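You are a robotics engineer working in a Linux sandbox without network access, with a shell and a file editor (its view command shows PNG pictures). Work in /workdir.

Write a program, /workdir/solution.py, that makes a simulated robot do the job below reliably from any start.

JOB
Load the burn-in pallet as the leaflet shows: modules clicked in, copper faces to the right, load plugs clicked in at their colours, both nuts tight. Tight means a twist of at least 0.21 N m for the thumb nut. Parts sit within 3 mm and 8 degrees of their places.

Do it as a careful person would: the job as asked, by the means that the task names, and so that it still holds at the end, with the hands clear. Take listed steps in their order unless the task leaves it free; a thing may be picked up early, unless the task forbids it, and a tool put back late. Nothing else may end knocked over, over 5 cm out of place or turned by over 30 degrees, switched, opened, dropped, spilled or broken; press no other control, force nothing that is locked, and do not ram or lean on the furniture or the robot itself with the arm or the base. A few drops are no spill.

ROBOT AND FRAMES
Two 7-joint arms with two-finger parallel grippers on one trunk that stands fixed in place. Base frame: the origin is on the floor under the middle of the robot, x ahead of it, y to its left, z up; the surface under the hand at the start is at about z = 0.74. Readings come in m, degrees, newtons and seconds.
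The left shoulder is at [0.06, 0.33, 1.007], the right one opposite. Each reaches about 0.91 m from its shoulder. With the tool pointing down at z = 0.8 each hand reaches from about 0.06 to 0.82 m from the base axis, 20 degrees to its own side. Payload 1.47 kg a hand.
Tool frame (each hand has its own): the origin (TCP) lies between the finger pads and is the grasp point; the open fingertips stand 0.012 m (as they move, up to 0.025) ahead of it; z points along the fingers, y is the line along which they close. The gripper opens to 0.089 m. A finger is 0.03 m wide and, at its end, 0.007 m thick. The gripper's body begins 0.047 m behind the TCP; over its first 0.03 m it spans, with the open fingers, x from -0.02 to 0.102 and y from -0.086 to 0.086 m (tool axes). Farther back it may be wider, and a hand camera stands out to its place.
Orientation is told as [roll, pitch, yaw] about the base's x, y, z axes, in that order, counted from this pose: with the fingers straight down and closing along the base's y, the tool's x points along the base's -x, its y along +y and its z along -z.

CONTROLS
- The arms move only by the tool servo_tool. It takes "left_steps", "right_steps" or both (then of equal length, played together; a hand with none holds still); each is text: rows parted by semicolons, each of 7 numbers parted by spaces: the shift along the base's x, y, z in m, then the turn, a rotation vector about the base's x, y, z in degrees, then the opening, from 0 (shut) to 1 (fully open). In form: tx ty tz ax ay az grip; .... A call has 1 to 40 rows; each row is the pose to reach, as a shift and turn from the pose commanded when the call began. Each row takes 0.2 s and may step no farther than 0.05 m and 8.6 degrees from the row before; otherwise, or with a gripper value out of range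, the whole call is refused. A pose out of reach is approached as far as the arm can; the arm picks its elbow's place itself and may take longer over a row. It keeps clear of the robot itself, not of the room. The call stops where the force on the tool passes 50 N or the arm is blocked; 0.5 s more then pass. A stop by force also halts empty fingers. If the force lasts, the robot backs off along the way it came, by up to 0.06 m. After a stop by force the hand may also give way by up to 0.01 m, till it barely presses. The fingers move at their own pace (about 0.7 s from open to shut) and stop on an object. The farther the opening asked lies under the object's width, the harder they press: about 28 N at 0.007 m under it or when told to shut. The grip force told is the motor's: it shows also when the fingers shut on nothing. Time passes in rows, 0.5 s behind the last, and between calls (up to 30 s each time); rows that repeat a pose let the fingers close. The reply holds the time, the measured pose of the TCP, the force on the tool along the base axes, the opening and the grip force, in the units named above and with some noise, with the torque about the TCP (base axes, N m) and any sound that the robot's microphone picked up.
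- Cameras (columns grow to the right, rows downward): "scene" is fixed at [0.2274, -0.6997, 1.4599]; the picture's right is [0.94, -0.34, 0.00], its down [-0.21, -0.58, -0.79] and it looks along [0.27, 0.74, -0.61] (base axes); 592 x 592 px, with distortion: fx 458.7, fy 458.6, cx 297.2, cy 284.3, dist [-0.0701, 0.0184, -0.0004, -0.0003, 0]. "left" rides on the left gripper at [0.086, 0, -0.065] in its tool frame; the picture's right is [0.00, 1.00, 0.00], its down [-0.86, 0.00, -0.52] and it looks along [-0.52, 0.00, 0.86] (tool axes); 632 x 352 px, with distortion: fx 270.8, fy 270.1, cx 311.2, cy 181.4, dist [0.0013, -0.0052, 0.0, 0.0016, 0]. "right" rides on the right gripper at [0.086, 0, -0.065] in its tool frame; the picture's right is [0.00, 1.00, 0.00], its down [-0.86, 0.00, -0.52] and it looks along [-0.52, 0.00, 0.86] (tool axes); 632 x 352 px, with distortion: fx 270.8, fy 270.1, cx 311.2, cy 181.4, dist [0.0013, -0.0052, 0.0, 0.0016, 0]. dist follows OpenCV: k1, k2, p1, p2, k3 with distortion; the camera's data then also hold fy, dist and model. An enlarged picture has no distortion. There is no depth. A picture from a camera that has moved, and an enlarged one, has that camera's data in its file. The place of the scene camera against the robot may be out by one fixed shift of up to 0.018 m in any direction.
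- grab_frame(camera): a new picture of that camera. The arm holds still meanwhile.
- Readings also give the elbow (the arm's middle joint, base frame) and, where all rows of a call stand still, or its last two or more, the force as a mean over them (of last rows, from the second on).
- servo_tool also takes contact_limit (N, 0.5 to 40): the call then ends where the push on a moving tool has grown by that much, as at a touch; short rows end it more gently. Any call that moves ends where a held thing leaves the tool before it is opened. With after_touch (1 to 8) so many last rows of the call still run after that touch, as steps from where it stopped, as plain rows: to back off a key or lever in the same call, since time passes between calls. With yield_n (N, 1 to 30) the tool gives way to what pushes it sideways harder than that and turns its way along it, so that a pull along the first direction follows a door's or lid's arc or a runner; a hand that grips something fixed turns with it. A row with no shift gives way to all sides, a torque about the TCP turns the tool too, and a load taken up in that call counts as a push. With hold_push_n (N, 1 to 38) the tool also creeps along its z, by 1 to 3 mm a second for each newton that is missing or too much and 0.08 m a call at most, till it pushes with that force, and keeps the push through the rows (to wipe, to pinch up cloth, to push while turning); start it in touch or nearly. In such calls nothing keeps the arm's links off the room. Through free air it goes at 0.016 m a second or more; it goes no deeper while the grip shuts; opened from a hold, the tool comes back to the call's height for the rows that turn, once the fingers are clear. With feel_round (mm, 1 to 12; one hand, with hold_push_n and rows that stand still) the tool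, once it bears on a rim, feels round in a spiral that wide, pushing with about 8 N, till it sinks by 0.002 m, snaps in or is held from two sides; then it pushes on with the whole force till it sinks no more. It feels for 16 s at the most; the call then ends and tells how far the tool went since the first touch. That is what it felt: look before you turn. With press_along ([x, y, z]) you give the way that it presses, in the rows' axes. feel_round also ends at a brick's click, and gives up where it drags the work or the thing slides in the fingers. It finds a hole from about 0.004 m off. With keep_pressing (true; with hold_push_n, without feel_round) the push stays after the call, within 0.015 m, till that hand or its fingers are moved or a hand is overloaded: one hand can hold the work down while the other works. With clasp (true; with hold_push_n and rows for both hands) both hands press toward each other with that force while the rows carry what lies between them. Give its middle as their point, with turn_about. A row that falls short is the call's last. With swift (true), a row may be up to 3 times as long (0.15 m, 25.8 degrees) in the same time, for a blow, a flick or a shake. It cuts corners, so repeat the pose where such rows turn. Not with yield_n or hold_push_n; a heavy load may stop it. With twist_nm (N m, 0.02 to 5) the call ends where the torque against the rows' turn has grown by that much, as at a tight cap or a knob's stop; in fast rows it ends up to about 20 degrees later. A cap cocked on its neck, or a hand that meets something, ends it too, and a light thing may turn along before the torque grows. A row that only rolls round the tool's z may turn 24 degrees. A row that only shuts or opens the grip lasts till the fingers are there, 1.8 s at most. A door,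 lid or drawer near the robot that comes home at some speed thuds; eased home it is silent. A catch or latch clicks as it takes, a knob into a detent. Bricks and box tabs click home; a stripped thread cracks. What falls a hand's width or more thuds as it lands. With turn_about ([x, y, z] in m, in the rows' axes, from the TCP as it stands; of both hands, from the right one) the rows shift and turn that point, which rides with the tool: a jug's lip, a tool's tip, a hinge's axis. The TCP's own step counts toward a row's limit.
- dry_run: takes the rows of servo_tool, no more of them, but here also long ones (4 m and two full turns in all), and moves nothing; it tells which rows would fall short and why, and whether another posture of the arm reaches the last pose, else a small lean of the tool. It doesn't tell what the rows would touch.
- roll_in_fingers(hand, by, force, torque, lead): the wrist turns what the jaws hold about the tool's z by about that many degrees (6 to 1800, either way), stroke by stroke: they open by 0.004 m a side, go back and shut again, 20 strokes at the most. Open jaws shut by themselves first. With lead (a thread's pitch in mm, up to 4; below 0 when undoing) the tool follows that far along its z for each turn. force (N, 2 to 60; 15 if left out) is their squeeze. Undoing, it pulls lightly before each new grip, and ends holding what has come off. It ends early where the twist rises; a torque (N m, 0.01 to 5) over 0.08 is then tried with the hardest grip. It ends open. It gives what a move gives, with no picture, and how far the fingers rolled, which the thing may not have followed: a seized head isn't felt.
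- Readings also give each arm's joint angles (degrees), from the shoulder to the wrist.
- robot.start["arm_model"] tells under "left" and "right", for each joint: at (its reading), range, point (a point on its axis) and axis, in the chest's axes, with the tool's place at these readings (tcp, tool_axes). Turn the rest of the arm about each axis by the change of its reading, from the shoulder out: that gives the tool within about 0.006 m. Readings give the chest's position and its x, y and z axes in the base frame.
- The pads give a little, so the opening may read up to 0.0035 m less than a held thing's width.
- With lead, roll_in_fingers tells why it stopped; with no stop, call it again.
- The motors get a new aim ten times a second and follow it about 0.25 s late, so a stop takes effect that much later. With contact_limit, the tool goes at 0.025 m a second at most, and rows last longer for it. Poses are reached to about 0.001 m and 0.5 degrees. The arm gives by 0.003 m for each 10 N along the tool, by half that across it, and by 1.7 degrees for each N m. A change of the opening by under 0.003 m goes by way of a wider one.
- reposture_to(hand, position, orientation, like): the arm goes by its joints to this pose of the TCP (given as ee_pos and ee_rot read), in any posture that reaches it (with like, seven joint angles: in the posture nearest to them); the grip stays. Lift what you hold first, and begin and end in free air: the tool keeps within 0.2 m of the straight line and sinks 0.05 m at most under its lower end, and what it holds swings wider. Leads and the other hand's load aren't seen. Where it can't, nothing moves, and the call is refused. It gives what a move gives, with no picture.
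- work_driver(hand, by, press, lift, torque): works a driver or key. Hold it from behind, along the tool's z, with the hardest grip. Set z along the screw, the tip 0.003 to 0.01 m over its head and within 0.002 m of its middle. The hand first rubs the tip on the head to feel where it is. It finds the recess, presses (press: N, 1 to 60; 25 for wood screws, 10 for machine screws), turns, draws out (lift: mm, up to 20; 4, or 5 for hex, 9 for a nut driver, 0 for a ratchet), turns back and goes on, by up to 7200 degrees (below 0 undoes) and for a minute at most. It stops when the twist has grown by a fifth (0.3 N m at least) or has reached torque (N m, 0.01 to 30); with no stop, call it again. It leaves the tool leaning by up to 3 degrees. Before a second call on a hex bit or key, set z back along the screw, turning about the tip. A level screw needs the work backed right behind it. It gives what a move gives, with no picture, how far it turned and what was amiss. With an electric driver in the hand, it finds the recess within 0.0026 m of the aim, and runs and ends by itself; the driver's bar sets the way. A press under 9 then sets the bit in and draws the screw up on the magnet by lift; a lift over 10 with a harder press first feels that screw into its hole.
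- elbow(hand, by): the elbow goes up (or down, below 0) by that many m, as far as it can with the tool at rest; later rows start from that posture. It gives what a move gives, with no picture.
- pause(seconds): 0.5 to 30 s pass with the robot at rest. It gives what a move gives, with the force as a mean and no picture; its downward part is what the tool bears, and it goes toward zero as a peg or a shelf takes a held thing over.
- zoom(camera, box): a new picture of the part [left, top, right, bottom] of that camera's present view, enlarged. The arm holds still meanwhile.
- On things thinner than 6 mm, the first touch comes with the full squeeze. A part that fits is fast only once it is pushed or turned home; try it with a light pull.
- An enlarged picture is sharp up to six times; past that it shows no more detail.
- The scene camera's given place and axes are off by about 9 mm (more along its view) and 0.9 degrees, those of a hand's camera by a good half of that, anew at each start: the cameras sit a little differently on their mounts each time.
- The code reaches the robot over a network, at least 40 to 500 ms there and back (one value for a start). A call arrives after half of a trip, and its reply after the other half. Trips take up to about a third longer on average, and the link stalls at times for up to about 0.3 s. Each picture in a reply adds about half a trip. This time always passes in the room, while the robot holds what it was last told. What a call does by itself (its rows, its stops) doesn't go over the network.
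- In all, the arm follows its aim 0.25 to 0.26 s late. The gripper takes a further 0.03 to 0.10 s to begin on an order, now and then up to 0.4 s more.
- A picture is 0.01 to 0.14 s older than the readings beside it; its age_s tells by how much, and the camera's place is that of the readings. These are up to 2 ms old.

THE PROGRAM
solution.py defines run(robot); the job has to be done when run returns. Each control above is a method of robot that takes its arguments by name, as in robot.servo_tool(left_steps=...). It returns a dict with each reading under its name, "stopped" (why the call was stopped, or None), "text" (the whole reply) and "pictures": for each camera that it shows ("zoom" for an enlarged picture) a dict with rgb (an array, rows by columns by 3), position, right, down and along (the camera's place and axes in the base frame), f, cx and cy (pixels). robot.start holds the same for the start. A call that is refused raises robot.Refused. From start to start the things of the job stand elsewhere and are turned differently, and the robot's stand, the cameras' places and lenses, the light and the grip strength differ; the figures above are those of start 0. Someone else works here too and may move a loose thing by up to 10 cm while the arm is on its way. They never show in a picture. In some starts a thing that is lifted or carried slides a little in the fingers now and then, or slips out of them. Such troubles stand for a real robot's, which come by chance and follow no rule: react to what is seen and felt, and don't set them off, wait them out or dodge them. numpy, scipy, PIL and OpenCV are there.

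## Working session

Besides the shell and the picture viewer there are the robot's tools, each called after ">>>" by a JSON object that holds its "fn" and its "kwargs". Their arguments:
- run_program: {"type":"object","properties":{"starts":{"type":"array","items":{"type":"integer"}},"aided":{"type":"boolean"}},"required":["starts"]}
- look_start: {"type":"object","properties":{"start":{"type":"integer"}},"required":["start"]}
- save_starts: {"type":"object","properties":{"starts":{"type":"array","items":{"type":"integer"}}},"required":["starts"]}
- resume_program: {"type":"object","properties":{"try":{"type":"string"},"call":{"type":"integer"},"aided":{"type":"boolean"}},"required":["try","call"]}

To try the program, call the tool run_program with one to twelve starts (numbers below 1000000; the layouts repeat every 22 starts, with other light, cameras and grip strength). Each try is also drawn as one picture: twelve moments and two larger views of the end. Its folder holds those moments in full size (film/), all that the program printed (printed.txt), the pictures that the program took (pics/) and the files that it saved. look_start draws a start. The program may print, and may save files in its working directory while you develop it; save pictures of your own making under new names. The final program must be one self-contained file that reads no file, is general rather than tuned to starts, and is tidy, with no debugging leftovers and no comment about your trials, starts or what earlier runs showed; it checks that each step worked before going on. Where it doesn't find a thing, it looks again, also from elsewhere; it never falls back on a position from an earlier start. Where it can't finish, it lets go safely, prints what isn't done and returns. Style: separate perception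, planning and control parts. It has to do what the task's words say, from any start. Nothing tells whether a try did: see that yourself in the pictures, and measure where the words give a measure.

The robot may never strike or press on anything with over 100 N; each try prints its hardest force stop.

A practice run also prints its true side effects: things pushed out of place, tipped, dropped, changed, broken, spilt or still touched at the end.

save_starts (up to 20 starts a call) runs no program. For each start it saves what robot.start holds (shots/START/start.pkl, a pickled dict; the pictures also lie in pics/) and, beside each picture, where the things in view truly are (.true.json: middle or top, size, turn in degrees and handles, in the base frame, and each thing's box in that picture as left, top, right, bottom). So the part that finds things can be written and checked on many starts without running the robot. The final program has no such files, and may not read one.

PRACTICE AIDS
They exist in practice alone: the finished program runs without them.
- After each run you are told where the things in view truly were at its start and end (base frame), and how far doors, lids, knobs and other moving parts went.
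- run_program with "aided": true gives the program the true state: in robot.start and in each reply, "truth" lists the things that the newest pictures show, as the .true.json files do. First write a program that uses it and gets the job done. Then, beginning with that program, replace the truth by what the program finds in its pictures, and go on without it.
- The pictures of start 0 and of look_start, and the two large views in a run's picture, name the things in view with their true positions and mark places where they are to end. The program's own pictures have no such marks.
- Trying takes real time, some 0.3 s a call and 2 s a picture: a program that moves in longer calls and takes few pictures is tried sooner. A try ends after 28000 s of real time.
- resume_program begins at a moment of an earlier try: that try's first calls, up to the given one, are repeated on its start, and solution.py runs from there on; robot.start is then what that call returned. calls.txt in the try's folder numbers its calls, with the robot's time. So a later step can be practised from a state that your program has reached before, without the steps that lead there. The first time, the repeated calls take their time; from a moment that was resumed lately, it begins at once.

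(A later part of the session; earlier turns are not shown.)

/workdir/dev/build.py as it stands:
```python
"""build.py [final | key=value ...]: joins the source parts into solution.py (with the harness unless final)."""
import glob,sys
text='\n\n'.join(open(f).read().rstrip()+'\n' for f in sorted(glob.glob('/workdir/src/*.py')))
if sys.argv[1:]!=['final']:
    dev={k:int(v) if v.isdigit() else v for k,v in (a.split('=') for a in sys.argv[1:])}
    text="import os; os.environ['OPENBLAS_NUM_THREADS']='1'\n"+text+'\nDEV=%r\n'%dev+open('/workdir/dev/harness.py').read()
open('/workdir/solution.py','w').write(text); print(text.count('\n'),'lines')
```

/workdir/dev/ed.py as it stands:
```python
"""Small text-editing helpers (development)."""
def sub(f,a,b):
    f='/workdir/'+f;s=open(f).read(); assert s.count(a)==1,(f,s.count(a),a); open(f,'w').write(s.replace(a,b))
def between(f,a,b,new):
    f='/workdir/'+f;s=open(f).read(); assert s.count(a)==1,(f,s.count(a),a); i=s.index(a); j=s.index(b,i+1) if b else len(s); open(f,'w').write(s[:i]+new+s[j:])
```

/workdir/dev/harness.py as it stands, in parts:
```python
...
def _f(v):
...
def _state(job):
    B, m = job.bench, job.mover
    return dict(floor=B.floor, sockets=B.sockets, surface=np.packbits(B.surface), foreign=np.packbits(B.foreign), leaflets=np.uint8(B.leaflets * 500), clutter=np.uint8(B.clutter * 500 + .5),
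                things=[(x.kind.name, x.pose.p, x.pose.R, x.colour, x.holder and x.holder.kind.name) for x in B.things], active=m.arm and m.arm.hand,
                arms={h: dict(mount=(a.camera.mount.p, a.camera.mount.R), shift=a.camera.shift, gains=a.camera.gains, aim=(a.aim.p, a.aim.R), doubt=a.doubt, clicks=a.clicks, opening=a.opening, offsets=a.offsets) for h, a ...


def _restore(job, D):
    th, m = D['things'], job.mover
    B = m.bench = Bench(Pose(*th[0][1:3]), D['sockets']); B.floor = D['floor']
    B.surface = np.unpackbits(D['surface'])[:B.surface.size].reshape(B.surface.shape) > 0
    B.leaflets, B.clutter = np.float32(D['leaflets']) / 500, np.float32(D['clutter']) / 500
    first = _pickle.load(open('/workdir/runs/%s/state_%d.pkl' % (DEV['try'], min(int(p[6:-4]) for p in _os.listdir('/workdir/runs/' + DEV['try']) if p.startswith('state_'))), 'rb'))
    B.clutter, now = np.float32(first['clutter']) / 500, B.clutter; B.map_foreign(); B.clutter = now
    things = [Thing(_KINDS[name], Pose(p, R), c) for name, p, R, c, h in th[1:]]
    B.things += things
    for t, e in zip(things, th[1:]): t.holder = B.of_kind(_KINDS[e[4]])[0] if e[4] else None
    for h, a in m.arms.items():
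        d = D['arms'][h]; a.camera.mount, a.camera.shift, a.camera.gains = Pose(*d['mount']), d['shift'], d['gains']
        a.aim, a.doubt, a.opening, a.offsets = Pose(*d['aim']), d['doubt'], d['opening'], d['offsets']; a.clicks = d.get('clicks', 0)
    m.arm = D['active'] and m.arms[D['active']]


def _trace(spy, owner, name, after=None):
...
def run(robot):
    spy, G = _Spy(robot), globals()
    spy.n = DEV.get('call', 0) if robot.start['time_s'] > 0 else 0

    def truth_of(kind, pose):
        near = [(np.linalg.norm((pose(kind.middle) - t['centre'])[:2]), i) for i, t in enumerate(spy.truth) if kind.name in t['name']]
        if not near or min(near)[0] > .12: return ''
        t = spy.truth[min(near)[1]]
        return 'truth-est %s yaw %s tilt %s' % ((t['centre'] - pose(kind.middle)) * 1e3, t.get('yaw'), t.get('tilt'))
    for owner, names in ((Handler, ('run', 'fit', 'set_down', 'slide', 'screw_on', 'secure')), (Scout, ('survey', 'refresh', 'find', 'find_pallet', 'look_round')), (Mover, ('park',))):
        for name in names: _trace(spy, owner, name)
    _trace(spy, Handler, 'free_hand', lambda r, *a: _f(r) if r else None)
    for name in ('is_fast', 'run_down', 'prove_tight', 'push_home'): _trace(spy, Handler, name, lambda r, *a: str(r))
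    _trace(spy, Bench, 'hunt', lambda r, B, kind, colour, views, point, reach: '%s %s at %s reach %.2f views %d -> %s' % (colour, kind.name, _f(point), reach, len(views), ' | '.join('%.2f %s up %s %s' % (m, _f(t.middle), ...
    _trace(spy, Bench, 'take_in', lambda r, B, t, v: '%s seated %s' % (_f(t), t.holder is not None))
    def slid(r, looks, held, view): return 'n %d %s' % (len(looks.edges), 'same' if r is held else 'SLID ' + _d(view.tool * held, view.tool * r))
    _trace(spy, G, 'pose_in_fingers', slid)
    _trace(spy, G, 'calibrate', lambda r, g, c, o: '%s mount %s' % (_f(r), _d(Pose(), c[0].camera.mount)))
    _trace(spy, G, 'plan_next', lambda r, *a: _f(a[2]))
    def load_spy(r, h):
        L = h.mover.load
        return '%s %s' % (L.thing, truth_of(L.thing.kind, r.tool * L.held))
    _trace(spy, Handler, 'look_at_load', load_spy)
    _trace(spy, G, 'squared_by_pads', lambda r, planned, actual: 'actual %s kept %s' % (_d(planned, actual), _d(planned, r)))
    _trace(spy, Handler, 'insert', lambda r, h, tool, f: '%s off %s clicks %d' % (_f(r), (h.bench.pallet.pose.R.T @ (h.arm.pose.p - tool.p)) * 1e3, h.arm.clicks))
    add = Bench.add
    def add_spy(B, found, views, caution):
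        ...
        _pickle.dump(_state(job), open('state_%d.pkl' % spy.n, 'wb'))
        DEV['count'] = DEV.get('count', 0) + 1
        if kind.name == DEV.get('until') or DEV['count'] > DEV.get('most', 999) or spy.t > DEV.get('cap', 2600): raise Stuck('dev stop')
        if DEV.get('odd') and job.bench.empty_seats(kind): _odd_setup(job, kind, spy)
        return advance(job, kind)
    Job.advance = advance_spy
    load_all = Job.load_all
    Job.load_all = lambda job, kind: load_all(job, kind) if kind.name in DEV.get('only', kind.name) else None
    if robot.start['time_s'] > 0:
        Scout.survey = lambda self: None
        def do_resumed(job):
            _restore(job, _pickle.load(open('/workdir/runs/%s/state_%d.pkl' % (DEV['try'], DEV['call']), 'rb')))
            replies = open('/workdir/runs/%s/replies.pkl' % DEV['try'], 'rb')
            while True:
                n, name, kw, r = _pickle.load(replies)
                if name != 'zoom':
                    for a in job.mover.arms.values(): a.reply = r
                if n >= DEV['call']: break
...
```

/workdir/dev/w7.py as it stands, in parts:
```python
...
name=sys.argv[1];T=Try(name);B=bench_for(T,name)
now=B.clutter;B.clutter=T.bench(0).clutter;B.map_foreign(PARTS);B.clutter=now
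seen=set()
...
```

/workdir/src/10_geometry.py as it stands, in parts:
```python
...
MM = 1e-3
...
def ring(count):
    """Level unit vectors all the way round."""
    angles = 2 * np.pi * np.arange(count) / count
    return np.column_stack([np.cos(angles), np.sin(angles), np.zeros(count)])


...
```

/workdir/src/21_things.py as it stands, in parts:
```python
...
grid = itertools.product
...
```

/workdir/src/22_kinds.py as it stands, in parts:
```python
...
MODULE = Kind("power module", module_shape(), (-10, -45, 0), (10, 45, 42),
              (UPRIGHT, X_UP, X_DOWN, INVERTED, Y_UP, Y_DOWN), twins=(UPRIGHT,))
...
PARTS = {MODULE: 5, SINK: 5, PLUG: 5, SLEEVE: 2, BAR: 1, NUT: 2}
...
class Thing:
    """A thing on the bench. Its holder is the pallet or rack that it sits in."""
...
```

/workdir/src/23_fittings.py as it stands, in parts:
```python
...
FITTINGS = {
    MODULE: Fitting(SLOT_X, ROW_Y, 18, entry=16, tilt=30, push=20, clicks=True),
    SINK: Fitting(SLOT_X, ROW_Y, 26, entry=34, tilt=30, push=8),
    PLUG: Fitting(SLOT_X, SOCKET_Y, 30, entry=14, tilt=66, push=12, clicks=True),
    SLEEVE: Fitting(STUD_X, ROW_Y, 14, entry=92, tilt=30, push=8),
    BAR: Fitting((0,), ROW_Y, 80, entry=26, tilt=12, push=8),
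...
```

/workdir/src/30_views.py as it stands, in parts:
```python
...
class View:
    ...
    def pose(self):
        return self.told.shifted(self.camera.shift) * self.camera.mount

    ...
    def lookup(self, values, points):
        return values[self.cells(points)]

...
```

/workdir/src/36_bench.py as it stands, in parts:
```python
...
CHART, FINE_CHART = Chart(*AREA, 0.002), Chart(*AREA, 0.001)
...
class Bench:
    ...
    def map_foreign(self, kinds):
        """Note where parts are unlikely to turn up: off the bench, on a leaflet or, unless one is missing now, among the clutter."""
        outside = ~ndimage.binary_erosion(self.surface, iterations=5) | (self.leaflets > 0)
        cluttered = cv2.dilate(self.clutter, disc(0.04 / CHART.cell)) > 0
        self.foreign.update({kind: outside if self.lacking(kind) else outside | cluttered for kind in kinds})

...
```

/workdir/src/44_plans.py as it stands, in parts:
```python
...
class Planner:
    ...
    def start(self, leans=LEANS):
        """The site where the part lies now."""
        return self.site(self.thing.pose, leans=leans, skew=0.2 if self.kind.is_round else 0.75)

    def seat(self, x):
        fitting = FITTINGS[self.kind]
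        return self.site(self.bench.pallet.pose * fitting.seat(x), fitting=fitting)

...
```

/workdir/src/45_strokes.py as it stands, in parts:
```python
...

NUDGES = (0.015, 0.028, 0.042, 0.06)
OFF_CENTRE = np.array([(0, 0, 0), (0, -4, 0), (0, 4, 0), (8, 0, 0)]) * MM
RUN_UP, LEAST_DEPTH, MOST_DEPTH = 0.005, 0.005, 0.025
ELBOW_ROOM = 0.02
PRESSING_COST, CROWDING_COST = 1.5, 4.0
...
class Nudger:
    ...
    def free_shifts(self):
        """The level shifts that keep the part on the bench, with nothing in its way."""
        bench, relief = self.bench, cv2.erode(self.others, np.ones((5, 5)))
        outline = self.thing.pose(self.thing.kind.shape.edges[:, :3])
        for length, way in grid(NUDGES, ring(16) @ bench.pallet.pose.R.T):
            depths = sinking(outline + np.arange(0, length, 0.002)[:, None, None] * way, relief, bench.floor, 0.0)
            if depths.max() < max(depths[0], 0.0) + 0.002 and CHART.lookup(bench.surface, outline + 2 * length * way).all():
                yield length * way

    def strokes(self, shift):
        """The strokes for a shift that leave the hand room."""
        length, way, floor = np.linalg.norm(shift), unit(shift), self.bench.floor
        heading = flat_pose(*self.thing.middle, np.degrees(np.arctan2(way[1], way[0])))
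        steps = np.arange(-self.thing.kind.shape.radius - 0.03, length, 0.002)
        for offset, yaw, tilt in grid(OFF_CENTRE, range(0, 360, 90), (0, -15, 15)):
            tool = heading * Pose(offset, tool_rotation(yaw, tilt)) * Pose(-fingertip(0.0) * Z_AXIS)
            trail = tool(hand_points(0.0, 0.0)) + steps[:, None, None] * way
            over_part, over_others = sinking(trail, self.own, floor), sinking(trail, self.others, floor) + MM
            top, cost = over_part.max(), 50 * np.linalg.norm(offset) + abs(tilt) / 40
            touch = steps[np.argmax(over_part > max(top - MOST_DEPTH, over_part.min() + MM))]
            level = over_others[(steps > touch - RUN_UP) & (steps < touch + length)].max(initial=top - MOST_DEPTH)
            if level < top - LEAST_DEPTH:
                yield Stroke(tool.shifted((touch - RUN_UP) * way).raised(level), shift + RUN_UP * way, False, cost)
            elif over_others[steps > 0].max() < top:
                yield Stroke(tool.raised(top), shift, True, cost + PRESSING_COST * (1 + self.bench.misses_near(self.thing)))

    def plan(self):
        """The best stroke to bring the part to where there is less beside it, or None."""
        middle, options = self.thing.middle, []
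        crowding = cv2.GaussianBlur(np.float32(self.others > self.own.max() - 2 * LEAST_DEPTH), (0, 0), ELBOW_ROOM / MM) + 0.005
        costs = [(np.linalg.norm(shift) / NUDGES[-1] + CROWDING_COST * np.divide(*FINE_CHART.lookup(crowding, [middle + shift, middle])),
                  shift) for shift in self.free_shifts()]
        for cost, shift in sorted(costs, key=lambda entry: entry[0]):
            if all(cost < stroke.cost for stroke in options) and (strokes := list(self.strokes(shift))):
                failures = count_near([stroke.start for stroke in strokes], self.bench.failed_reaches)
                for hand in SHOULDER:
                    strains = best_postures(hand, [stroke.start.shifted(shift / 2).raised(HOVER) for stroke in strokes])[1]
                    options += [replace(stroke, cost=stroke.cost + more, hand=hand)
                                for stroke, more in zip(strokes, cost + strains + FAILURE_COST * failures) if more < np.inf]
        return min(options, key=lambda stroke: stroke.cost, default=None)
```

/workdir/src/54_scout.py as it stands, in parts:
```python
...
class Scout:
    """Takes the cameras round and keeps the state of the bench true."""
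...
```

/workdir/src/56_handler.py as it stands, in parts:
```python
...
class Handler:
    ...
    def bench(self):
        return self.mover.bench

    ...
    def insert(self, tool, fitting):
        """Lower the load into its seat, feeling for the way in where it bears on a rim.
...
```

```bash
cd /workdir; python3 - <<'EOF'
import sys; sys.path.insert(0,'dev')
from ed import *
sub('src/45_strokes.py','NUDGES = (0.015, 0.028, 0.042, 0.06)','NUDGES = (0.012, 0.025, 0.04, 0.06)')
between('src/45_strokes.py','        bench, relief = self.bench, cv2.erode','    def strokes(self','''        bench, relief = self.bench, cv2.erode(self.others, np.ones((5, 5))) - 3 * MM
        outline = self.thing.pose(self.thing.kind.shape.edges[:, :3])
        outline = outline[FINE_CHART.lookup(self.others, outline) - 3 * MM < outline[:, 2] - bench.floor]
        for length, way in grid(NUDGES, ring(16) @ bench.pallet.pose.R.T):
            trail = outline + np.arange(0, length, 0.002)[:, None, None] * way
            is_clear = (FINE_CHART.lookup(relief, trail) < trail[..., 2] - bench.floor).all()
            if is_clear and CHART.lookup(bench.surface, outline + 2 * length * way).all():
                yield length * way

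''')
sub('dev/harness.py',"foreign=np.packbits(B.foreign), ","")
sub('dev/harness.py',"B.map_foreign();","B.map_foreign(PARTS);")
sub('dev/harness.py',"('run', 'fit', 'set_down', 'slide',","('run', 'nudge', 'fit', 'set_down', 'slide',")
sub('dev/harness.py',"    _trace(spy, G, 'plan_next',","    _trace(spy, Nudger, 'plan', lambda r, n: r and '%s presses %s c%.1f %s %s' % (r.hand, r.presses, r.cost, _f(r.start), _f(r.shift)) or 'None')\n    _trace(spy, G, 'plan_next',")
EOF
cd dev; OMP_NUM_THREADS=1 python3 -u z1.py; cat t5.py; cat ../src/30_views.py | sed -n 1,110p
```

```text
   nudge ('right', False, np.float64(2.0), 'tip', array([ 67. , -35.6,  35.5]), 'shift', array([ 0., 65.,  0.]), 'y', array([ 1., -0.,  0.]), 'tilt', 0) 7.3s
   nudge ('right', False, np.float64(2.1), 'tip', array([ 78. , -40.6,  31.5]), 'shift', array([ 0., 65.,  0.]), 'y', array([ 1., -0.,  0.]), 'tilt', 0) 0.4s
   nudge ('right', False, np.float64(2.1), 'tip', array([ 78. , -40.6,  31.5]), 'shift', array([ 0., 65.,  0.]), 'y', array([ 1., -0.,  0.]), 'tilt', 0) 0.4s
   nudge ('right', True, np.float64(4.4), 'tip', array([ 78. , -18. ,  49.7]), 'shift', array([ -0., -12.,   0.]), 'y', array([ 1., -0.,  0.]), 'tilt', 0) 0.4s
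   nudge ('left', True, np.float64(4.4), 'tip', array([ 78., -18.,  46.]), 'shift', array([ -0., -12.,   0.]), 'y', array([ 1., -0.,  0.]), 'tilt', 0) 1.2s
   nudge ('left', True, np.float64(5.1), 'tip', array([ 78., -19.,  44.]), 'shift', array([ -0., -12.,   0.]), 'y', array([ 1., -0.,  0.]), 'tilt', 0) 0.4s
   nudge ('left', True, np.float64(4.9), 'tip', array([ 78. , -19. ,  44.7]), 'shift', array([ -0., -12.,   0.]), 'y', array([ 1., -0.,  0.]), 'tilt', 0) 0.4s
   nudge ('right', True, np.float64(3.4), 'tip', array([138.1,  -7.4,  36. ]), 'shift', array([ 15.3, -37. ,   0. ]), 'y', array([0.9, 0.4, 0. ]), 'tilt', 15) 3.8s
   nudge ('right', False, np.float64(4.0), 'tip', array([134. ,  78.9,  24. ]), 'shift', array([ -0., -17.,   0.]), 'y', array([ 1., -0.,  0.]), 'tilt', 0) 4.0s
   nudge ('right', False, np.float64(4.2), 'tip', array([60. , 66.5, 73. ]), 'shift', array([ -0., -17.,   0.]), 'y', array([ 1., -0.,  0.]), 'tilt', 0) 3.7s
from d import *
ims=[]
for n in eval(sys.argv[1]):
    V,T,cams=data(n);S=V[:6]+V[10:16];t0=time.time()
    for i in (0,10): balance_white(V[i:i+6])
    G=guess_pallet(S,ROUGH_FLOOR);r=[]
    for i in (0,10):
        p,s=calibrate(G,V[i+6:i+10],V[i:i+6]);r.append((p,s));G=[p]
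    P=r[0][0].toward(r[1][0],.5)
    for (p,s),c in zip(r,cams.values()): c.shift=P.p-p.p
    B=Bench(P,read_labels(P,V));t1=time.time();B.map_surface(S);F=[];add=B.add;B.add=lambda f,v,c:(lambda f:(F.extend(f),add(f,v,c)))(list(f));B.search(S);del B.add;t2=time.time();B.map_clutter(S)
    t=[t for t in T if t['name']=='burn-in pallet'][0]
    print('layout',n,'%.2f %.2f'%(r[0][1],r[1][1]),round(wrap(P.yaw-t['yaw']),1),[c[0] for c in sorted(B.sockets,key=B.sockets.get)],'missing',[(k.name,B.lacking(k)) for k in (RACK,*PARTS) if B.lacking(k)],'t %.0f %.0f %.0f'%(t1-t0,t2-t1,time.time()-t2))
    o=[]
    for kind in (RACK,*PARTS):
        ok=[m for m,t in F if t.kind is kind and t in B.things];bad=[m for m,t in F if t.kind is kind and not any(t.overlaps(x) for x in B.things if x.kind is kind)]
        o.append('%s %.2f/%.2f'%(kind.name.split()[-1],min(ok+[1]),max(bad+[0])))
    print('    ',' '.join(o),'racked',[('%.2f'%m) for m,t in B.racked_plugs(S)])
    for t in T:
        d,x=min(((np.linalg.norm((x.middle-t['centre'])[:2]),x) for x in B.things),key=lambda e:e[0])
        if d>.002 or x.kind.name not in t['name'] or x.colour not in t['name'] or (x.kind is MODULE and abs(wrap(x.pose.yaw-t['yaw']))>2): print('     ??',t['name'],t['centre'],t['yaw'],x,x.middle,x.pose.yaw)
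    pickle.dump(dict(floor=B.floor,sockets=B.sockets,surface=B.surface,leaflets=B.leaflets,clutter=B.clutter,things=[(x.kind.name,x.pose.p,x.pose.R,x.colour,x.holder is not None) for x in B.things]),open('/workdir/data/bench%d.pkl'%n,'wb'))
# =============================================================================
# Perception: pictures
# =============================================================================

NOMINAL_CAMERA = Pose((0.08625, 0.0, -0.0641), [(0, -0.8558, -0.5173), (1, 0, 0), (0, -0.5173, 0.8558)])
BENCH_TINT = np.array([0.84, 1.0, 1.14])
WEAK_EDGE = 3.0

# Ranges of hue (degrees), saturation, and brightness against the picture's median.
TONES = {
    "black": ((-20, 340), (0.0, 1.0), (0.0, 0.38)),
    "dull": ((-20, 340), (0.0, 0.45), (0.0, 0.75)),
    "white": ((-20, 340), (0.0, 0.13), (0.8, 9.0)),
    "grey": ((-20, 340), (0.0, 0.17), (0.35, 9.0)),
    "bench": ((180, 235), (0.12, 0.42), (0.4, 9.0)),
    "copper": ((8, 40), (0.3, 1.0), (0.2, 2.2)),
    "green": ((115, 175), (0.35, 1.0), (0.25, 9.0)),
    "blue": ((205, 240), (0.48, 1.0), (0.15, 9.0)),
    "red": ((-20, 10), (0.35, 1.0), (0.18, 9.0)),
    "orange": ((10, 35), (0.4, 1.0), (0.22, 9.0)),
    "yellow": ((35, 70), (0.4, 1.0), (0.22, 9.0)),
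}
MIXED_TONES = {"plug": (*COLOURS, "grey"), "metal": ("grey", "black", "dull")}


def own_tone(tone, colour):
    """The tone of a spot on a part, where the colour of a plug may be known."""
    return tone if tone != "plug" or not colour else "grey" if colour == "white" else colour


def has_tone(hsv, tone):
    if tone in MIXED_TONES:
        return np.any([has_tone(hsv, part) for part in MIXED_TONES[tone]], axis=0)
    low, high = np.transpose(TONES[tone])
    return ((hsv >= low) & (hsv <= high)).all(axis=-1)


def edge_directions(image):
    """The direction across edges, from rows toward columns, as complex numbers of twice the angle; near 1 at clear edges."""
    down, across = cv2.Sobel(image, -1, 0, 1, scale=1 / 8), cv2.Sobel(image, -1, 1, 0, scale=1 / 8)
    dd, aa, da = (cv2.transform(product, np.ones((1, 3))) for product in (down * down, across * across, down * across))
    return (dd - aa + 2j * da) / (dd + aa + 3 * (2 * WEAK_EDGE) ** 2)


@dataclass
class Camera:
    """What has been learned about a hand's camera: its mount, its arm's offset, its colour cast."""
    mount: Pose = field(default_factory=Pose)
    shift: np.ndarray = field(default_factory=lambda: np.zeros(3))
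    gains: np.ndarray = field(default_factory=lambda: np.ones(3))


class View:
    """One undistorted picture from a hand's camera."""

    def __init__(self, picture, camera, width):
        self.rgb, self.camera, self.width = picture["rgb"], camera, width
        self.f, self.centre = picture["f"], np.array([picture["cx"], picture["cy"]])
        self.size = np.array(self.rgb.shape[1::-1])
        u, _, v = np.linalg.svd(np.column_stack([picture[axis] for axis in ("right", "down", "along")]))
        self.told = Pose(picture["position"], u @ v)

    @property
    def pose(self):
        return self.told.shifted(self.camera.shift) * self.camera.mount

    @property
    def tool(self):
        return self.told.shifted(self.camera.shift) * NOMINAL_CAMERA.inverse()

    @cached_property
    def level(self):
        return max(np.median(self.rgb[..., 1][self.clear]), 1.0)

    def project(self, points):
        """Pixels and depths of points."""
        local = self.pose.inverse()(points)
        depth = np.maximum(local[..., 2], 1e-3)
        return self.centre + self.f * local[..., :2] / depth[..., None], depth

    def lift(self, pixels, height):
        """The points at a height that pixels show."""
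        rays = np.insert((pixels - self.centre) / self.f, 2, 1.0, axis=-1) @ self.pose.R.T
        return self.pose.p + rays * ((height - self.pose.p[2]) / np.minimum(rays[..., 2:], -0.05))

    def sees(self, points, covers=()):
        """Which points lie in the picture, hidden neither by the fingers nor by the covers (pose, boxes)."""
        pixels, _ = self.project(points)
        seen = ((pixels > 3) & (pixels < self.size - 4)).all(axis=1)
        for pose, boxes in ((self.tool, finger_boxes(self.width)), *covers):
            inverse = pose.inverse()
            seen[seen] = ~hidden_by_boxes(inverse(points[seen]), inverse(self.pose.p), boxes)
        return seen

    def sample(self, image, pixels):
        return cv2.remap(image, np.float32(pixels), None, cv2.INTER_LINEAR, borderMode=cv2.BORDER_REPLICATE)

    def balanced(self, rgb):
        """Colours of this picture as hue, saturation and brightness, free of cast and exposure."""
        gains = self.camera.gains
        hsv = cv2.cvtColor(np.float32(np.minimum(rgb * gains, 255 * gains.min()) / self.level), cv2.COLOR_RGB2HSV)
        hsv[..., 0] = (hsv[..., 0] + 20) % 360 - 20
        return hsv

    @property
    def smooth(self):
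        return cv2.GaussianBlur(np.float32(self.rgb), None, 0.7)

    @property
    def hsv(self):
```

```bash
cd /workdir; python3 - <<'EOF'
import sys; sys.path.insert(0,'dev')
from ed import *
between('src/45_strokes.py','    def plan(self):','        for cost, shift in sorted','''    def rated_shifts(self):
        """The free shifts with their costs, the cheapest first: short ones that leave little beside the part and something under it."""
        crowding = cv2.GaussianBlur(np.float32(self.others > self.own.max() - 2 * LEAST_DEPTH), (0, 0), ELBOW_ROOM / MM) + 0.005
        middle, rated = self.thing.middle, []
        for shift in self.free_shifts():
            before, after = FINE_CHART.lookup(crowding, [middle, middle + shift])
            ground, next_ground = FINE_CHART.lookup(self.others, [middle, middle + 1.3 * shift])
            rated.append((np.linalg.norm(shift) / NUDGES[-1] + CROWDING_COST * after / before + (ground > 0 == next_ground), shift))
        return sorted(rated, key=lambda entry: entry[0])

    def plan(self):
        """The best stroke, or None."""
        options = []
''')
sub('src/45_strokes.py','for cost, shift in sorted(costs, key=lambda entry: entry[0]):','for cost, shift in self.rated_shifts():')
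sub('dev/harness.py',"""    if robot.start['time_s'] > 0:
        Scout.survey""","""    if DEV.get('fresh'):
        spy.start = dict(robot.start, **{k: v for k, v in robot.pause(seconds=0.5).items() if k != 'pictures'})
        survey = Scout.survey
        def survey_fresh(self):
            survey(self); B = self.bench
            B.things.append(Thing(MODULE, B.pallet.pose * FITTINGS[MODULE].seat(104), holder=B.pallet)); self.mover.arms['left'].clicks = 1
            spy.job.doubts.append(np.array([.62, -.07, .8]))
        Scout.survey = survey_fresh
    elif robot.start['time_s'] > 0:
        Scout.survey""")
EOF
cd dev; OMP_NUM_THREADS=1 python3 -u z1.py; cd ..; python3 dev/build.py fresh=1 until="heat sink"
```

```text
   nudge ('right', True, np.float64(2.4), 'tip', array([67. , 30. , 53.7]), 'shift', array([-25.,   0.,   0.]), 'y', array([ 1., -0.,  0.]), 'tilt', 0) 8.8s
   nudge ('right', False, np.float64(3.1), 'tip', array([ 78. , -40.6,  31.5]), 'shift', array([ 0., 65.,  0.]), 'y', array([ 1., -0.,  0.]), 'tilt', 0) 0.5s
   nudge ('right', False, np.float64(3.1), 'tip', array([ 78. , -40.6,  31.5]), 'shift', array([ 0., 65.,  0.]), 'y', array([ 1., -0.,  0.]), 'tilt', 0) 0.5s
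   nudge ('right', True, np.float64(4.4), 'tip', array([ 78. , -18. ,  49.7]), 'shift', array([ -0., -12.,   0.]), 'y', array([ 1., -0.,  0.]), 'tilt', 0) 0.4s
   nudge ('left', True, np.float64(4.4), 'tip', array([ 78., -18.,  46.]), 'shift', array([ -0., -12.,   0.]), 'y', array([ 1., -0.,  0.]), 'tilt', 0) 1.4s
   nudge ('left', True, np.float64(5.1), 'tip', array([ 78., -19.,  44.]), 'shift', array([ -0., -12.,   0.]), 'y', array([ 1., -0.,  0.]), 'tilt', 0) 0.4s
   nudge ('left', True, np.float64(4.9), 'tip', array([ 78. , -19. ,  44.7]), 'shift', array([ -0., -12.,   0.]), 'y', array([ 1., -0.,  0.]), 'tilt', 0) 0.4s
   nudge ('right', True, np.float64(3.4), 'tip', array([138.1,  -7.4,  36. ]), 'shift', array([ 15.3, -37. ,   0. ]), 'y', array([0.9, 0.4, 0. ]), 'tilt', 15) 3.6s
   nudge ('right', False, np.float64(4.0), 'tip', array([134. ,  78.9,  24. ]), 'shift', array([ -0., -17.,   0.]), 'y', array([ 1., -0.,  0.]), 'tilt', 0) 4.0s
   nudge ('right', False, np.float64(4.2), 'tip', array([60. , 66.5, 73. ]), 'shift', array([ -0., -17.,   0.]), 'y', array([ 1., -0.,  0.]), 'tilt', 0) 3.4s
3203 lines
```

>>> {"fn": "resume_program", "kwargs": {"try": "024_start4405", "call": 88, "aided": true}}

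```text
start 4405: the program ran to its end; ended at 691 s after 206 calls; force stops 0; side effects: none; picture: runs/027_start4405/film.png
truly, at the start (base frame, m): burn-in pallet middle [0.596, -0.015, 0.793], turned -91.0 degrees; locking bar middle [0.739, -0.015, 0.746], turned -83.0 degrees; heat sink middle [0.452, -0.161, 0.767], turned -9.0 degrees; heat sink middle [0.48, -0.382, 0.767], turned 168.0 degrees; heat sink middle [0.665, -0.452, 0.767], turned -90.0 degrees; heat sink middle [0.768, -0.321, 0.767], turned 160.0 degrees; heat sink middle [0.384, -0.252, 0.767], turned 100.0 degrees; long sleeve middle [0.428, 0.261, 0.773], turned -133.0 degrees; long sleeve middle [0.775, 0.288, 0.773], turned -116.0 degrees; power module middle [0.441, 0.143, 0.761], turned -118.0 degrees; power module middle [0.553, 0.282, 0.761], turned -114.0 degrees; power module middle [0.528, 0.368, 0.761], turned -53.0 degrees; power module middle [0.649, 0.225, 0.761], turned -93.0 degrees; power module middle [0.738, 0.349, 0.761], turned 103.0 degrees; white load plug middle [0.547, -0.235, 0.748], turned -2.0 degrees; yellow load plug middle [0.656, -0.351, 0.748], turned -177.0 degrees
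truly, at the end (base frame, m): burn-in pallet middle [0.596, -0.015, 0.793], turned -91.0 degrees; locking bar middle [0.739, -0.015, 0.746], turned -83.0 degrees; heat sink middle [0.452, -0.161, 0.767], turned -9.0 degrees; heat sink middle [0.48, -0.382, 0.767], turned 168.0 degrees; heat sink middle [0.665, -0.452, 0.767], turned -90.0 degrees; heat sink middle [0.768, -0.321, 0.767], turned 160.0 degrees; heat sink middle [0.384, -0.252, 0.767], turned 100.0 degrees; long sleeve middle [0.428, 0.261, 0.773], turned -133.0 degrees; long sleeve middle [0.775, 0.288, 0.773], turned -116.0 degrees; power module middle [0.624, 0.089, 0.779], turned -91.0 degrees; power module middle [0.621, -0.015, 0.779], turned -92.0 degrees; power module middle [0.62, -0.068, 0.779], turned -91.0 degrees; power module middle [0.619, -0.12, 0.779], turned -91.0 degrees; power module middle [0.622, 0.036, 0.779], turned -92.0 degrees; white load plug middle [0.547, -0.235, 0.748], turned -2.0 degrees; yellow load plug middle [0.656, -0.351, 0.748], turned -177.0 degrees
Trouble: the power module could not be picked up as it lay.
Trouble: the way is blocked.
Trouble: the power module could not be picked up as it lay.
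Stopped: dev stop.
Not done: 5 x heat sink, 5 x load plug, 2 x sleeve, 1 x locking bar, 2 x thumb nut, tightening the nuts.
```

```bash
cd /workdir; awk '/> refresh/{f=1} f' runs/027_start4405/log.txt | grep -v zoom | cut -c1-230 | sed -n 1,125p
```

```text
> refresh [620. -70. 800.] power module
> look_round [620. -70. 800.]
  #47 277s servo l n17  [560.5 -28.2 918.9] [0.1, 30.9, 144.4] F [-1.  -0.3  0.6] w0.2 q [  0  18  35 118 -28  17  20] 
  #49 280s servo l n11  [488.7 -57.3 888.1] [0.2, 54.9, 174.7] F [ 0.8  0.1 -0.5] w0.2 q  
  #50 281s servo l n2 contact=3.0 [489.2 -58.2 886.7] [0.1, 54.9, 174.6] F [-0.2  0.3  0.3] w0.2 q  
  #52 286s servo l n18  [565.8  49.5 886.4] [-0.1, 55.1, 114.5] F [0.5 0.4 0.6] w0.2 q [ -37   53   65  102 -176  -17  112] 
  #53 287s servo l n2 contact=3.0 [565.4  49.6 885.4] [-0.1, 55.1, 114.5] F [-0.3  0.2  0. ] w0.2 q  
  = follow_pallet True d[0.1 0.1 0. ] r[ 0.  0. -0.] sup 0.79 n 2976
  = confirm locking bar True views 3 match 0.93 d[ 0.  -0.4  0. ] r[ 0.   0.  -0.1] truth-est [ 0.3 -0.1  0.4] yaw -83.0 tilt 0 cpu0.1
  = confirm heat sink True views 3 match 0.87 d[0.1 0.3 0. ] r[ 0.   0.  -0.4] truth-est [ 0.6 -0.2  0.4] yaw -9.0 tilt 0 cpu0.1
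  = confirm red load plug True views 2 match 0.82 d[-0.5  0.3  0. ] r[-0.  -0.   1.5]  cpu0.0
  = confirm white load plug True views 3 match 0.72 d[0.1 0.6 0. ] r[ 0.   0.  -0.5] truth-est [ 0.2 -0.7  0.4] yaw -2.0 tilt 90 cpu0.0
  = add: lacking [('power module', 1)] 
  = hunt  power module at [620. -70. 800.] reach 0.17 views 3 -> 0.66 [623.8 -81.9 782.8] up [-100.     0.4   -1.1] truth-est [ 0.2 -1.1  1.2] yaw 46.0 tilt 90 | 0.31 [793.5  81.3 766.9] up [-79.8   0.3  60.2]  cpu2.4
> look_round [623.8 -81.9 782.8]
  #55 296s servo l n19  [516.  -89.2 896.7] [0.1, 43.8, -176.1] F [ 0.5 -0.2 -0.5] w0.2 q [ 28  23  25 109 -73  45 107] 
  #57 298s servo l n8  [611.4 -83.  933.2] [0.2, 9.9, -176.2] F [-0.3  0.  -0.1] w0.2 q  
  #59 303s servo l n19  [571.   38.7 889. ] [0.0, 55.2, 114.0] F [ 0.   0.3 -0.1] w0.2 q [-48  54  67 128 -45  -2 -24] 
  #60 304s servo l n2 contact=3.0 [571.3  39.  885.6] [0.1, 55.1, 114.1] F [-0.1  0.   1. ] w0.2 q  
  = hunt  power module at [623.8 -81.9 782.8] reach 0.04 views 5 -> 0.67 [623.9 -82.1 782.9] up [-100.     0.    -2.1] truth-est [ 0.1 -0.9  1.1] yaw 46.0 tilt 90 cpu3.1
  = take_in power module@P(626.6 -61.2 783.3 y-97.3 t88.8) seated False cpu0.4
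== ADVANCE power module call 61 t 304 real 103 cpu 21
  = plan_next 52 cpu3.3
> nudge power module@P(626.6 -61.2 783.3 y-97.3 t88.8)
  = plan right presses True c2.4 P(623.9 -82.1 817.5 y178.7 t0.0) [ 0.6 25.   0. ] cpu6.9
> park 
  #62 323s servo l n23  [ 299.   549.3 1060.3] [0.2, 0.0, -145.2] F [0.  0.4 0.8] w0.2 q [-153   50  135  127  -32   93   26] 
  #63 326s repos l n1  [ 300.   550.1 1059.7] [-0.1, 0.1, -144.9] F [0.3 0.8 0.2] w0.2 q [-43 -30   1 129   0  80  -7] 
  #64 330s servo r n17  [626.3 -84.  883.3] [0.2, 0.1, 178.7] F [ 0.1  0.1 -0.7] w0.0 q [ -1  37  34  84 -22  64  37] 
  #65 333s servo r n9 contact=3.0 [624.  -82.7 847.2] [0.2, 0.1, 178.7] F [0.  0.5 0. ] w0.0 q  
  = confirm power module True views 1 match 0.66 d[-0.1 -0.5  0. ] r[-0.   0.  -0.3] truth-est [ 0.2 -0.4  1.1] yaw 46.0 tilt 90 cpu0.0
  #67 336s servo r n20 contact=3.0 [624.1 -81.7 818.3] [0.2, 0.0, 178.6] F [ 0.3 -0.1  1.2] w0.0 q [  0  41  31  88 -24  56  39] ["stopped in row 11 (right hand): the force on the tool changed by as much as was asked; the commande
  #68 337s servo r n2  [624.2 -81.6 818.2] [0.2, 0.1, 178.7] F [-3.8 -2.   6. ] w0.0 q  
  #69 338s servo r n6 contact=5.0 [624.9 -79.6 818.9] [0.1, 0.0, 178.7] F [-1.2  0.4  1.6] w0.0 q  ["stopped in row 2 (right hand): the force on the tool changed by as much as was asked; the commanded pose now lies on the row's li
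  #70 339s servo r n1  [625.8 -80.2 819.7] [0.2, 0.1, 178.6] F [-0.2  0.2  0.1] w0.0 q  
  #71 340s servo r n6  [625.7 -80.3 850.9] [0.2, 0.1, 178.6] F [ 0.9  0.8 -0.2] w0.0 q  
!! MISHAP the power module could not be picked up as it lay [623.8 -82.6 782.9]
> refresh [623.8 -82.6 782.9] power module
> look_round [623.8 -82.6 782.9]
  #72 345s servo r n18  [627.5 -95.5 935.2] [-0.1, 10.2, -76.1] F [0.  0.2 0. ] w0.0 q [-21  42  58  82 -27  70 -67] 
  #74 349s servo r n16  [ 545.6 -188.5  890.8] [0.2, 55.1, -126.3] F [ 0.  -0.1 -0.1] w0.0 q [-78  49  81 148 -10  -6 -58] 
  #75 350s servo r n2 contact=3.0 [ 546.3 -188.7  886.8] [0.3, 55.1, -126.3] F [-0.3  0.5 -0.2] w0.0 q  
  #77 354s servo r n18  [492.7 -69.2 888.6] [-0.1, 55.3, 173.5] F [-0.2  0.   0.7] w0.0 q [ 13  35  49 129  74 -70 -36] 
  #78 355s servo r n2 contact=3.0 [492.7 -69.1 887.3] [-0.1, 55.2, 173.6] F [0.1 0.4 0.4] w0.0 q  
  = follow_pallet True d[-0.3 -0.1  0. ] r[0.  0.  0.1] sup 0.78 n 2899
  = confirm locking bar True views 3 match 0.92 d[-0.2  0.3  0. ] r[0.  0.  0.1] truth-est [ 0.5 -0.3  0.4] yaw -83.0 tilt 0 cpu0.1
  = confirm red load plug True views 3 match 0.78 d[ 0.1 -0.2  0. ] r[ 0.  -0.  -0.6]  cpu0.0
  = confirm white load plug True views 2 match 0.64 d[-0.4  0.   0. ] r[ 0.   0.  -0.2] truth-est [ 0.6 -0.7  0.4] yaw -2.0 tilt 90 cpu0.0
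  = add: lacking [('power module', 1)] 
  = hunt  power module at [623.8 -82.6 782.9] reach 0.17 views 3 -> 0.64 [625.  -80.8 782.6] up [-99.5  -1.9  -9.3] truth-est [ 0.  -0.2  1.4] yaw 89.0 tilt 95 | 0.30 [789.5  53.3 813.4] up [ -5.1  97.1 -23.6]  cpu2.6
> look_round [625.  -80.8 782.6]
  #80 362s servo r n15  [566.6 -28.9 913.5] [-2.9, 32.6, 132.7] F [-0.9  1.  -1.5] w0.0 q [ 36  72  49  24 101 -94 -80] ['right hand out of reach, approached as far as the arm can: row 12 (row 12: joint 6 at its end (1 is at the s
> park 
  #81 366s servo r n17  [ 299.7 -550.1 1061. ] [-0.1, 0.2, 144.7] F [ 0.5 -0.5 -0.1] w0.0 q [-113   41  111  106  141  -91 -141] 
  #82 reposture_to REFUSED it found no way there; nothing moved
> park 
  #83 370s servo r n17  [556.  -70.3 933.6] [0.9, 28.1, 126.3] F [0.2 0.3 0.9] w0.0 q [ 34  67  29  24 125 -95 -81] ['right hand out of reach, approached as far as the arm can: row 15 (row 15: joint 6 at its end (1 is at the shoul
  #84 371s servo r n3  [555.9 -70.4 933.5] [0.9, 28.1, 126.2] F [ 0.2 -0.1  0. ] w0.0 q  
!! MISHAP the way is blocked [584.  -19.5 918.2]
> refresh [584.  -19.5 918.2] power module
> look_round [584.  -19.5 918.2]
  #85 375s servo r n18  [569.5 -34.5 933.7] [1.5, 9.6, -160.6] F [ 0.3  0.1 -0.3] w0.0 q [  21   69   70   26  110  -92 -153] ['right hand out of reach, approached as far as the arm can: row 16 (row 16: joint 6 at its end (1 is at
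> park 
  #86 380s servo r n16  [ 297.9 -549.  1060.3] [0.4, 0.1, 144.9] F [-0.2  0.2  0. ] w0.0 q [-113   42  112  106  140  -92 -140] 
  #87 386s repos r n1  [ 300.5 -550.3 1060.8] [0.0, 0.1, 145.0] F [ 0.5 -0.3 -0.2] w0.0 q [-44 -30   1 129   0  80  -8] 
> park 
  #88 391s servo r n17  [573.8 -25.9 934.5] [0.1, 10.1, -149.5] F [-0.1  0.2  0.1] w0.0 q [ -4  23  40 100 -19  52  12] 
  #90 394s servo r n9  [470.3 -87.7 889.3] [0.3, 55.1, -149.1] F [ 0.6 -1.   0.3] w0.0 q  
  #91 395s servo r n2 contact=3.0 [470.4 -87.8 887.3] [0.2, 55.2, -149.2] F [-0.6  0.  -0.8] w0.0 q  
  #93 401s servo r n22  [514.2  61.1 897. ] [-0.4, 44.0, 130.5] F [ 0.  -0.4  0.8] w0.0 q [103  72 -80  85  28  70  81] 
  = follow_pallet True d[0. 0. 0.] r[ 0.  0. -0.] sup 0.78 n 3164
  = confirm locking bar True views 2 match 0.92 d[-0.4 -0.1  0. ] r[ 0.  0. -0.] truth-est [ 0.9 -0.2  0.4] yaw -83.0 tilt 0 cpu0.1
  = add: lacking [('power module', 1)] plug:0.39
  = hunt  power module at [584.  -19.5 918.2] reach 0.17 views 3 -> 0.58 [625.1 -81.  782.4] up [-99.4  -1.2 -10.5] truth-est [-0.1  0.   1.6] yaw 89.0 tilt 95 cpu2.4
> look_round [625.1 -81.  782.4]
  #95 410s servo r n26  [ 547.3 -188.5  890.3] [-0.2, 54.8, -126.4] F [-0.3  0.2  0.4] w0.0 q [  41    4  -36  138   98   39 -131] 
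  #96 411s servo r n2 contact=3.0 [ 547.3 -188.3  887. ] [-0.2, 54.7, -126.4] F [-0.1  0.4  0.4] w0.0 q  
  #98 414s servo r n10  [619.5 -92.8 933.6] [0.2, 9.9, -116.1] F [-0.3  0.2 -0.3] w0.0 q  
  #100 419s servo r n19  [494.7 -66.7 889.8] [-0.2, 55.0, 173.6] F [-0.3 -0.3  0.3] w0.0 q [124  50 -75 146  35  -5  37] 
  #101 420s servo r n2 contact=3.0 [494.7 -66.9 886.3] [-0.2, 55.0, 173.7] F [-1.   0.3  0.4] w0.0 q  
  = hunt  power module at [625.1 -81.  782.4] reach 0.04 views 5 -> 0.60 [625.2 -80.9 782.6] up [-99.6  -1.9  -8.7] truth-est [-0.2 -0.1  1.4] yaw 89.0 tilt 95 cpu3.1
  = take_in power module@P(627.7 -60.1 784.4 y-95.6 t85.0) seated False cpu0.4
== ADVANCE power module call 102 t 420 real 212 cpu 41
  = plan_next 52 cpu2.8
> nudge power module@P(627.7 -60.1 784.4 y-95.6 t85.0)
  = plan right presses False c1.8 P(688.7 -104.5 799.4 y156.2 t0.0) [-41.2  18.1   0. ] cpu1.3
  #103 431s servo r n13  [ 690.3 -105.2  889.3] [0.2, 0.0, 156.3] F [-0.5  0.7  0.3] w0.0 q [ 43  53 -44  62  34  76  27] 
  #104 434s servo r n11 contact=3.0 [ 689.4 -104.2  842.6] [0.2, 0.1, 156.3] F [-0.2  0.1 -0.9] w0.0 q  
  = confirm power module True views 1 match 0.80 d[-1.3  0.1  0. ] r[0.  0.  0.4] truth-est [ 1.  -0.2  1.4] yaw 89.0 tilt 95 cpu0.0
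  #106 437s servo r n12 contact=3.0 [ 688.8 -104.5  799.4] [0.1, 0.1, 156.3] F [0.1 0.3 0.3] w0.0 q  
  #107 438s servo r n1  [ 688.8 -104.5  799.7] [0.1, 0.1, 156.3] F [ 0.1  0.1 -0.1] w0.0 q  
  #108 440s servo r n10 contact=5.0 [648.1 -86.  800.2] [0.2, 0.1, 156.3] F [ 0.  -0.1 -0.1] w0.0 q  
  #109 441s servo r n1  [649.3 -87.7 799.9] [0.2, 0.1, 156.3] F [0.2 0.9 0.7] w0.0 q  
  #110 443s servo r n7  [648.8 -87.6 842.6] [0.1, 0.1, 156.3] F [-0.5  0.1  0.1] w0.0 q  
!! MISHAP the power module could not be picked up as it lay [624.  -80.8 782.6]
> refresh [624.  -80.8 782.6] power module
> look_round [624.  -80.8 782.6]
  #111 446s servo r n10  [522.3 -51.9 896.6] [-0.2, 43.9, 163.9] F [ 0.2 -0.2  0.2] w0.0 q  
  #113 452s servo r n28  [ 650.9 -185.6  897.7] [-0.1, 44.0, -76.2] F [-0.6  0.1  0.6] w0.0 q [  12   40  -20   79   54   85 -125] 
  #115 455s servo r n13  [619.5 -91.2 934.4] [-0.2, 10.0, -116.3] F [ 0.4 -0.6 -0.8] w0.0 q [ 51  27 -37  93  27  59 -58] 
  = follow_pallet True d[ 0.2 -0.1  0. ] r[0. 0. 0.] sup 0.75 n 2716
  = confirm locking bar True views 3 match 0.93 d[0.6 0.1 0. ] r[0. 0. 0.] truth-est [ 0.3 -0.4  0.4] yaw -83.0 tilt 0 cpu0.1
  = confirm red load plug True views 3 match 0.77 d[ 0.5 -0.1  0. ] r[-0.  -0.  -0.1]  cpu0.0
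  = confirm white load plug True views 2 match 0.60 d[ 0.6 -0.4  0. ] r[0.  0.  0.3] truth-est [ 0.1 -0.3  0.4] yaw -2.0 tilt 90 cpu0.0
  = add: lacking [('power module', 1)] 
  = add: lacking [('power module', 1)] plug:0.54 plug:0.36
  = hunt  power module at [624.  -80.8 782.6] reach 0.17 views 3 -> 0.75 [588.7 -65.8 782.8] up [-100.    0.    0.] truth-est [ 0.3 -0.2  1.2] yaw -179.0 tilt 90 cpu2.5
> look_round [588.7 -65.8 782.8]
  #117 464s servo r n20  [582.9 -56.3 934.7] [-0.1, 9.9, 126.6] F [-0.4  0.5 -0.5] w0.0 q [ 78  40 -63  90  27  68  65] 
  #119 468s servo r n16  [456.8 -58.8 889.4] [-0.1, 55.0, 176.5] F [0.2 0.3 0.3] w0.0 q [134  49 -82 152  17  -6  53] 
  #120 469s servo r n2 contact=3.0 [457.4 -57.8 886.8] [-0.1, 55.0, 176.4] F [-0.4  0.5 -0.9] w0.0 q  
  #122 473s servo r n18  [ 516.9 -176.8  887. ] [-0.4, 54.8, -123.7] F [ 0.  -0.4  0.2] w0.0 q [ 38  33 -51 134 -75 -71  34] 
  #123 474s servo r n2 contact=3.0 [ 517.  -176.4  885.7] [-0.3, 54.8, -123.7] F [-0.1 -0.3 -0.5] w0.0 q  
  = hunt  power module at [588.7 -65.8 782.8] reach 0.04 views 5 -> 0.80 [588.7 -65.8 783. ] up [-100.    -0.2    0.5] truth-est [ 0.3 -0.2  1. ] yaw -179.0 tilt 90 cpu3.2
  = take_in power module@P(592.4 -45.1 782.9 y-119.1 t89.7) seated False cpu0.4
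== ADVANCE power module call 124 t 474 real 254 cpu 53
  = plan_next 52 cpu2.3
> run power module@P(592.4 -45.1 782.9 y-119.1 t89.7) Carry(carry left w42 c15.4 Stop(P(581.7 -64.4 804.0 y170.0 t39.9) o48) Stop(P(351.0 160.0 791.8 y180.0 t50.0) o58)) 52
> park 
  #125 485s servo r n22  [ 299.8 -551.6 1060.7] [0.1, 0.0, 144.9] F [-0.1  0.5  0. ] w0.0 q [  29   38 -109  105 -144  -89  130] 
  #126 490s repos r n1  [ 300.5 -550.3 1060.1] [0.1, 0.0, 144.9] F [ 0.3  0.2 -0.4] w0.0 q [-43 -29   0 129   0  80  -7] 
  #127 495s servo l n19  [582.8 -64.9 890.9] [0.5, 39.9, 170.5] F [ 0.  -0.4  0.1] w47.6 q [-96 -34 132 114   4   8  35] 
  #128 498s servo l n10 contact=3.0 [581.7 -64.4 845.8] [0.5, 39.9, 170.5] F [-0.5 -0.1 -0.4] w47.6 q  
  = confirm power module True views 1 match 0.94 d[ 0.3 -0.   0. ] r[ 0.   0.  -0.1] truth-est [ 0.  -0.2  1. ] yaw -179.0 tilt 90 cpu0.0
  #130 501s servo l n12 contact=3.0 [582.3 -64.9 803.1] [0.6, 39.9, 170.6] F [ 0.5  1.1 -0.5] w47.6 q  
```

```bash
cd /workdir; for f in runs/01[5-9]*/log.txt runs/02*/log.txt; do echo "$f look_round $(grep -c '> look_round' $f) out-of-reach $(grep -c 'out of reach' $f) refused $(grep -c REFUSED $f) blocked $(grep -c 'way is blocked' $f)"; done | awk '$3>2'; grep -h MISHAP runs/01[5-9]*/log.txt runs/02*/log.txt | sed 's/\[.*//' | sed -E 's/(blue|red|orange|yellow|white) //' | sort | uniq -c | sort -rn
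```

```text
runs/017_start0/log.txt look_round 18 out-of-reach 0 refused 0 blocked 0
runs/017_start1/log.txt look_round 9 out-of-reach 0 refused 0 blocked 0
runs/017_start4/log.txt look_round 66 out-of-reach 6 refused 0 blocked 0
runs/017_start5/log.txt look_round 3 out-of-reach 0 refused 0 blocked 0
runs/018_start0/log.txt look_round 51 out-of-reach 0 refused 0 blocked 0
runs/018_start4/log.txt look_round 11 out-of-reach 3 refused 1 blocked 1
runs/018_start6/log.txt look_round 50 out-of-reach 16 refused 2 blocked 1
runs/018_start7/log.txt look_round 60 out-of-reach 3 refused 0 blocked 0
runs/018_start8/log.txt look_round 4 out-of-reach 2 refused 0 blocked 0
runs/019_start10/log.txt look_round 7 out-of-reach 0 refused 0 blocked 0
runs/019_start11/log.txt look_round 15 out-of-reach 13 refused 0 blocked 6
runs/019_start13/log.txt look_round 5 out-of-reach 0 refused 0 blocked 0
runs/019_start14/log.txt look_round 15 out-of-reach 11 refused 0 blocked 5
runs/019_start15/log.txt look_round 20 out-of-reach 3 refused 0 blocked 0
runs/020_start0/log.txt look_round 4 out-of-reach 1 refused 0 blocked 0
runs/020_start16/log.txt look_round 10 out-of-reach 1 refused 0 blocked 0
runs/020_start18/log.txt look_round 7 out-of-reach 0 refused 0 blocked 0
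runs/020_start6/log.txt look_round 10 out-of-reach 0 refused 0 blocked 0
runs/021_start1/log.txt look_round 16 out-of-reach 0 refused 0 blocked 0
runs/021_start12/log.txt look_round 6 out-of-reach 2 refused 0 blocked 0
runs/021_start2/log.txt look_round 53 out-of-reach 3 refused 0 blocked 0
runs/021_start3/log.txt look_round 43 out-of-reach 12 refused 0 blocked 0
runs/021_start5/log.txt look_round 6 out-of-reach 1 refused 0 blocked 0
runs/021_start7/log.txt look_round 12 out-of-reach 4 refused 0 blocked 0
runs/022_start11/log.txt look_round 51 out-of-reach 10 refused 0 blocked 0
runs/022_start14/log.txt look_round 11 out-of-reach 2 refused 0 blocked 0
runs/022_start17/log.txt look_round 8 out-of-reach 1 refused 0 blocked 0
runs/022_start2/log.txt look_round 53 out-of-reach 17 refused 1 blocked 0
runs/022_start3/log.txt look_round 50 out-of-reach 13 refused 1 blocked 1
runs/022_start8/log.txt look_round 52 out-of-reach 9 refused 0 blocked 0
runs/027_start4405/log.txt look_round 8 out-of-reach 3 refused 1 blocked 1
     15 !! MISHAP the way is blocked 
     15 !! MISHAP the sleeve is not where it was 
     10 !! MISHAP the power module slipped out of the fingers 
      7 !! MISHAP the heat sink slipped out of the fingers 
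      6 !! MISHAP the heat sink is not in its seat 
      5 !! MISHAP the thumb nut is not where it was 
      5 !! MISHAP the load plug slipped out of the fingers 
      5 !! MISHAP the heat sink is not where it was 
      3 !! MISHAP the thumb nut slipped out of the fingers 
      3 !! MISHAP the sleeve slipped out of the fingers 
      3 !! MISHAP the power module cannot be put down as it is held 
      3 !! MISHAP the load plug is not where it was 
      3 !! MISHAP the fingers missed the thumb nut 
      2 !! MISHAP the power module could not be picked up as it lay 
      2 !! MISHAP the load plug does not go in 
      2 !! MISHAP a thumb nut was not found None
      1 !! MISHAP the power module is not where it was 
      1 !! MISHAP the locking bar slipped out of the fingers 
      1 !! MISHAP the load plug met something on its way down 
      1 !! MISHAP the fingers missed the sleeve 
      1 !! MISHAP the fingers missed the heat sink 
```

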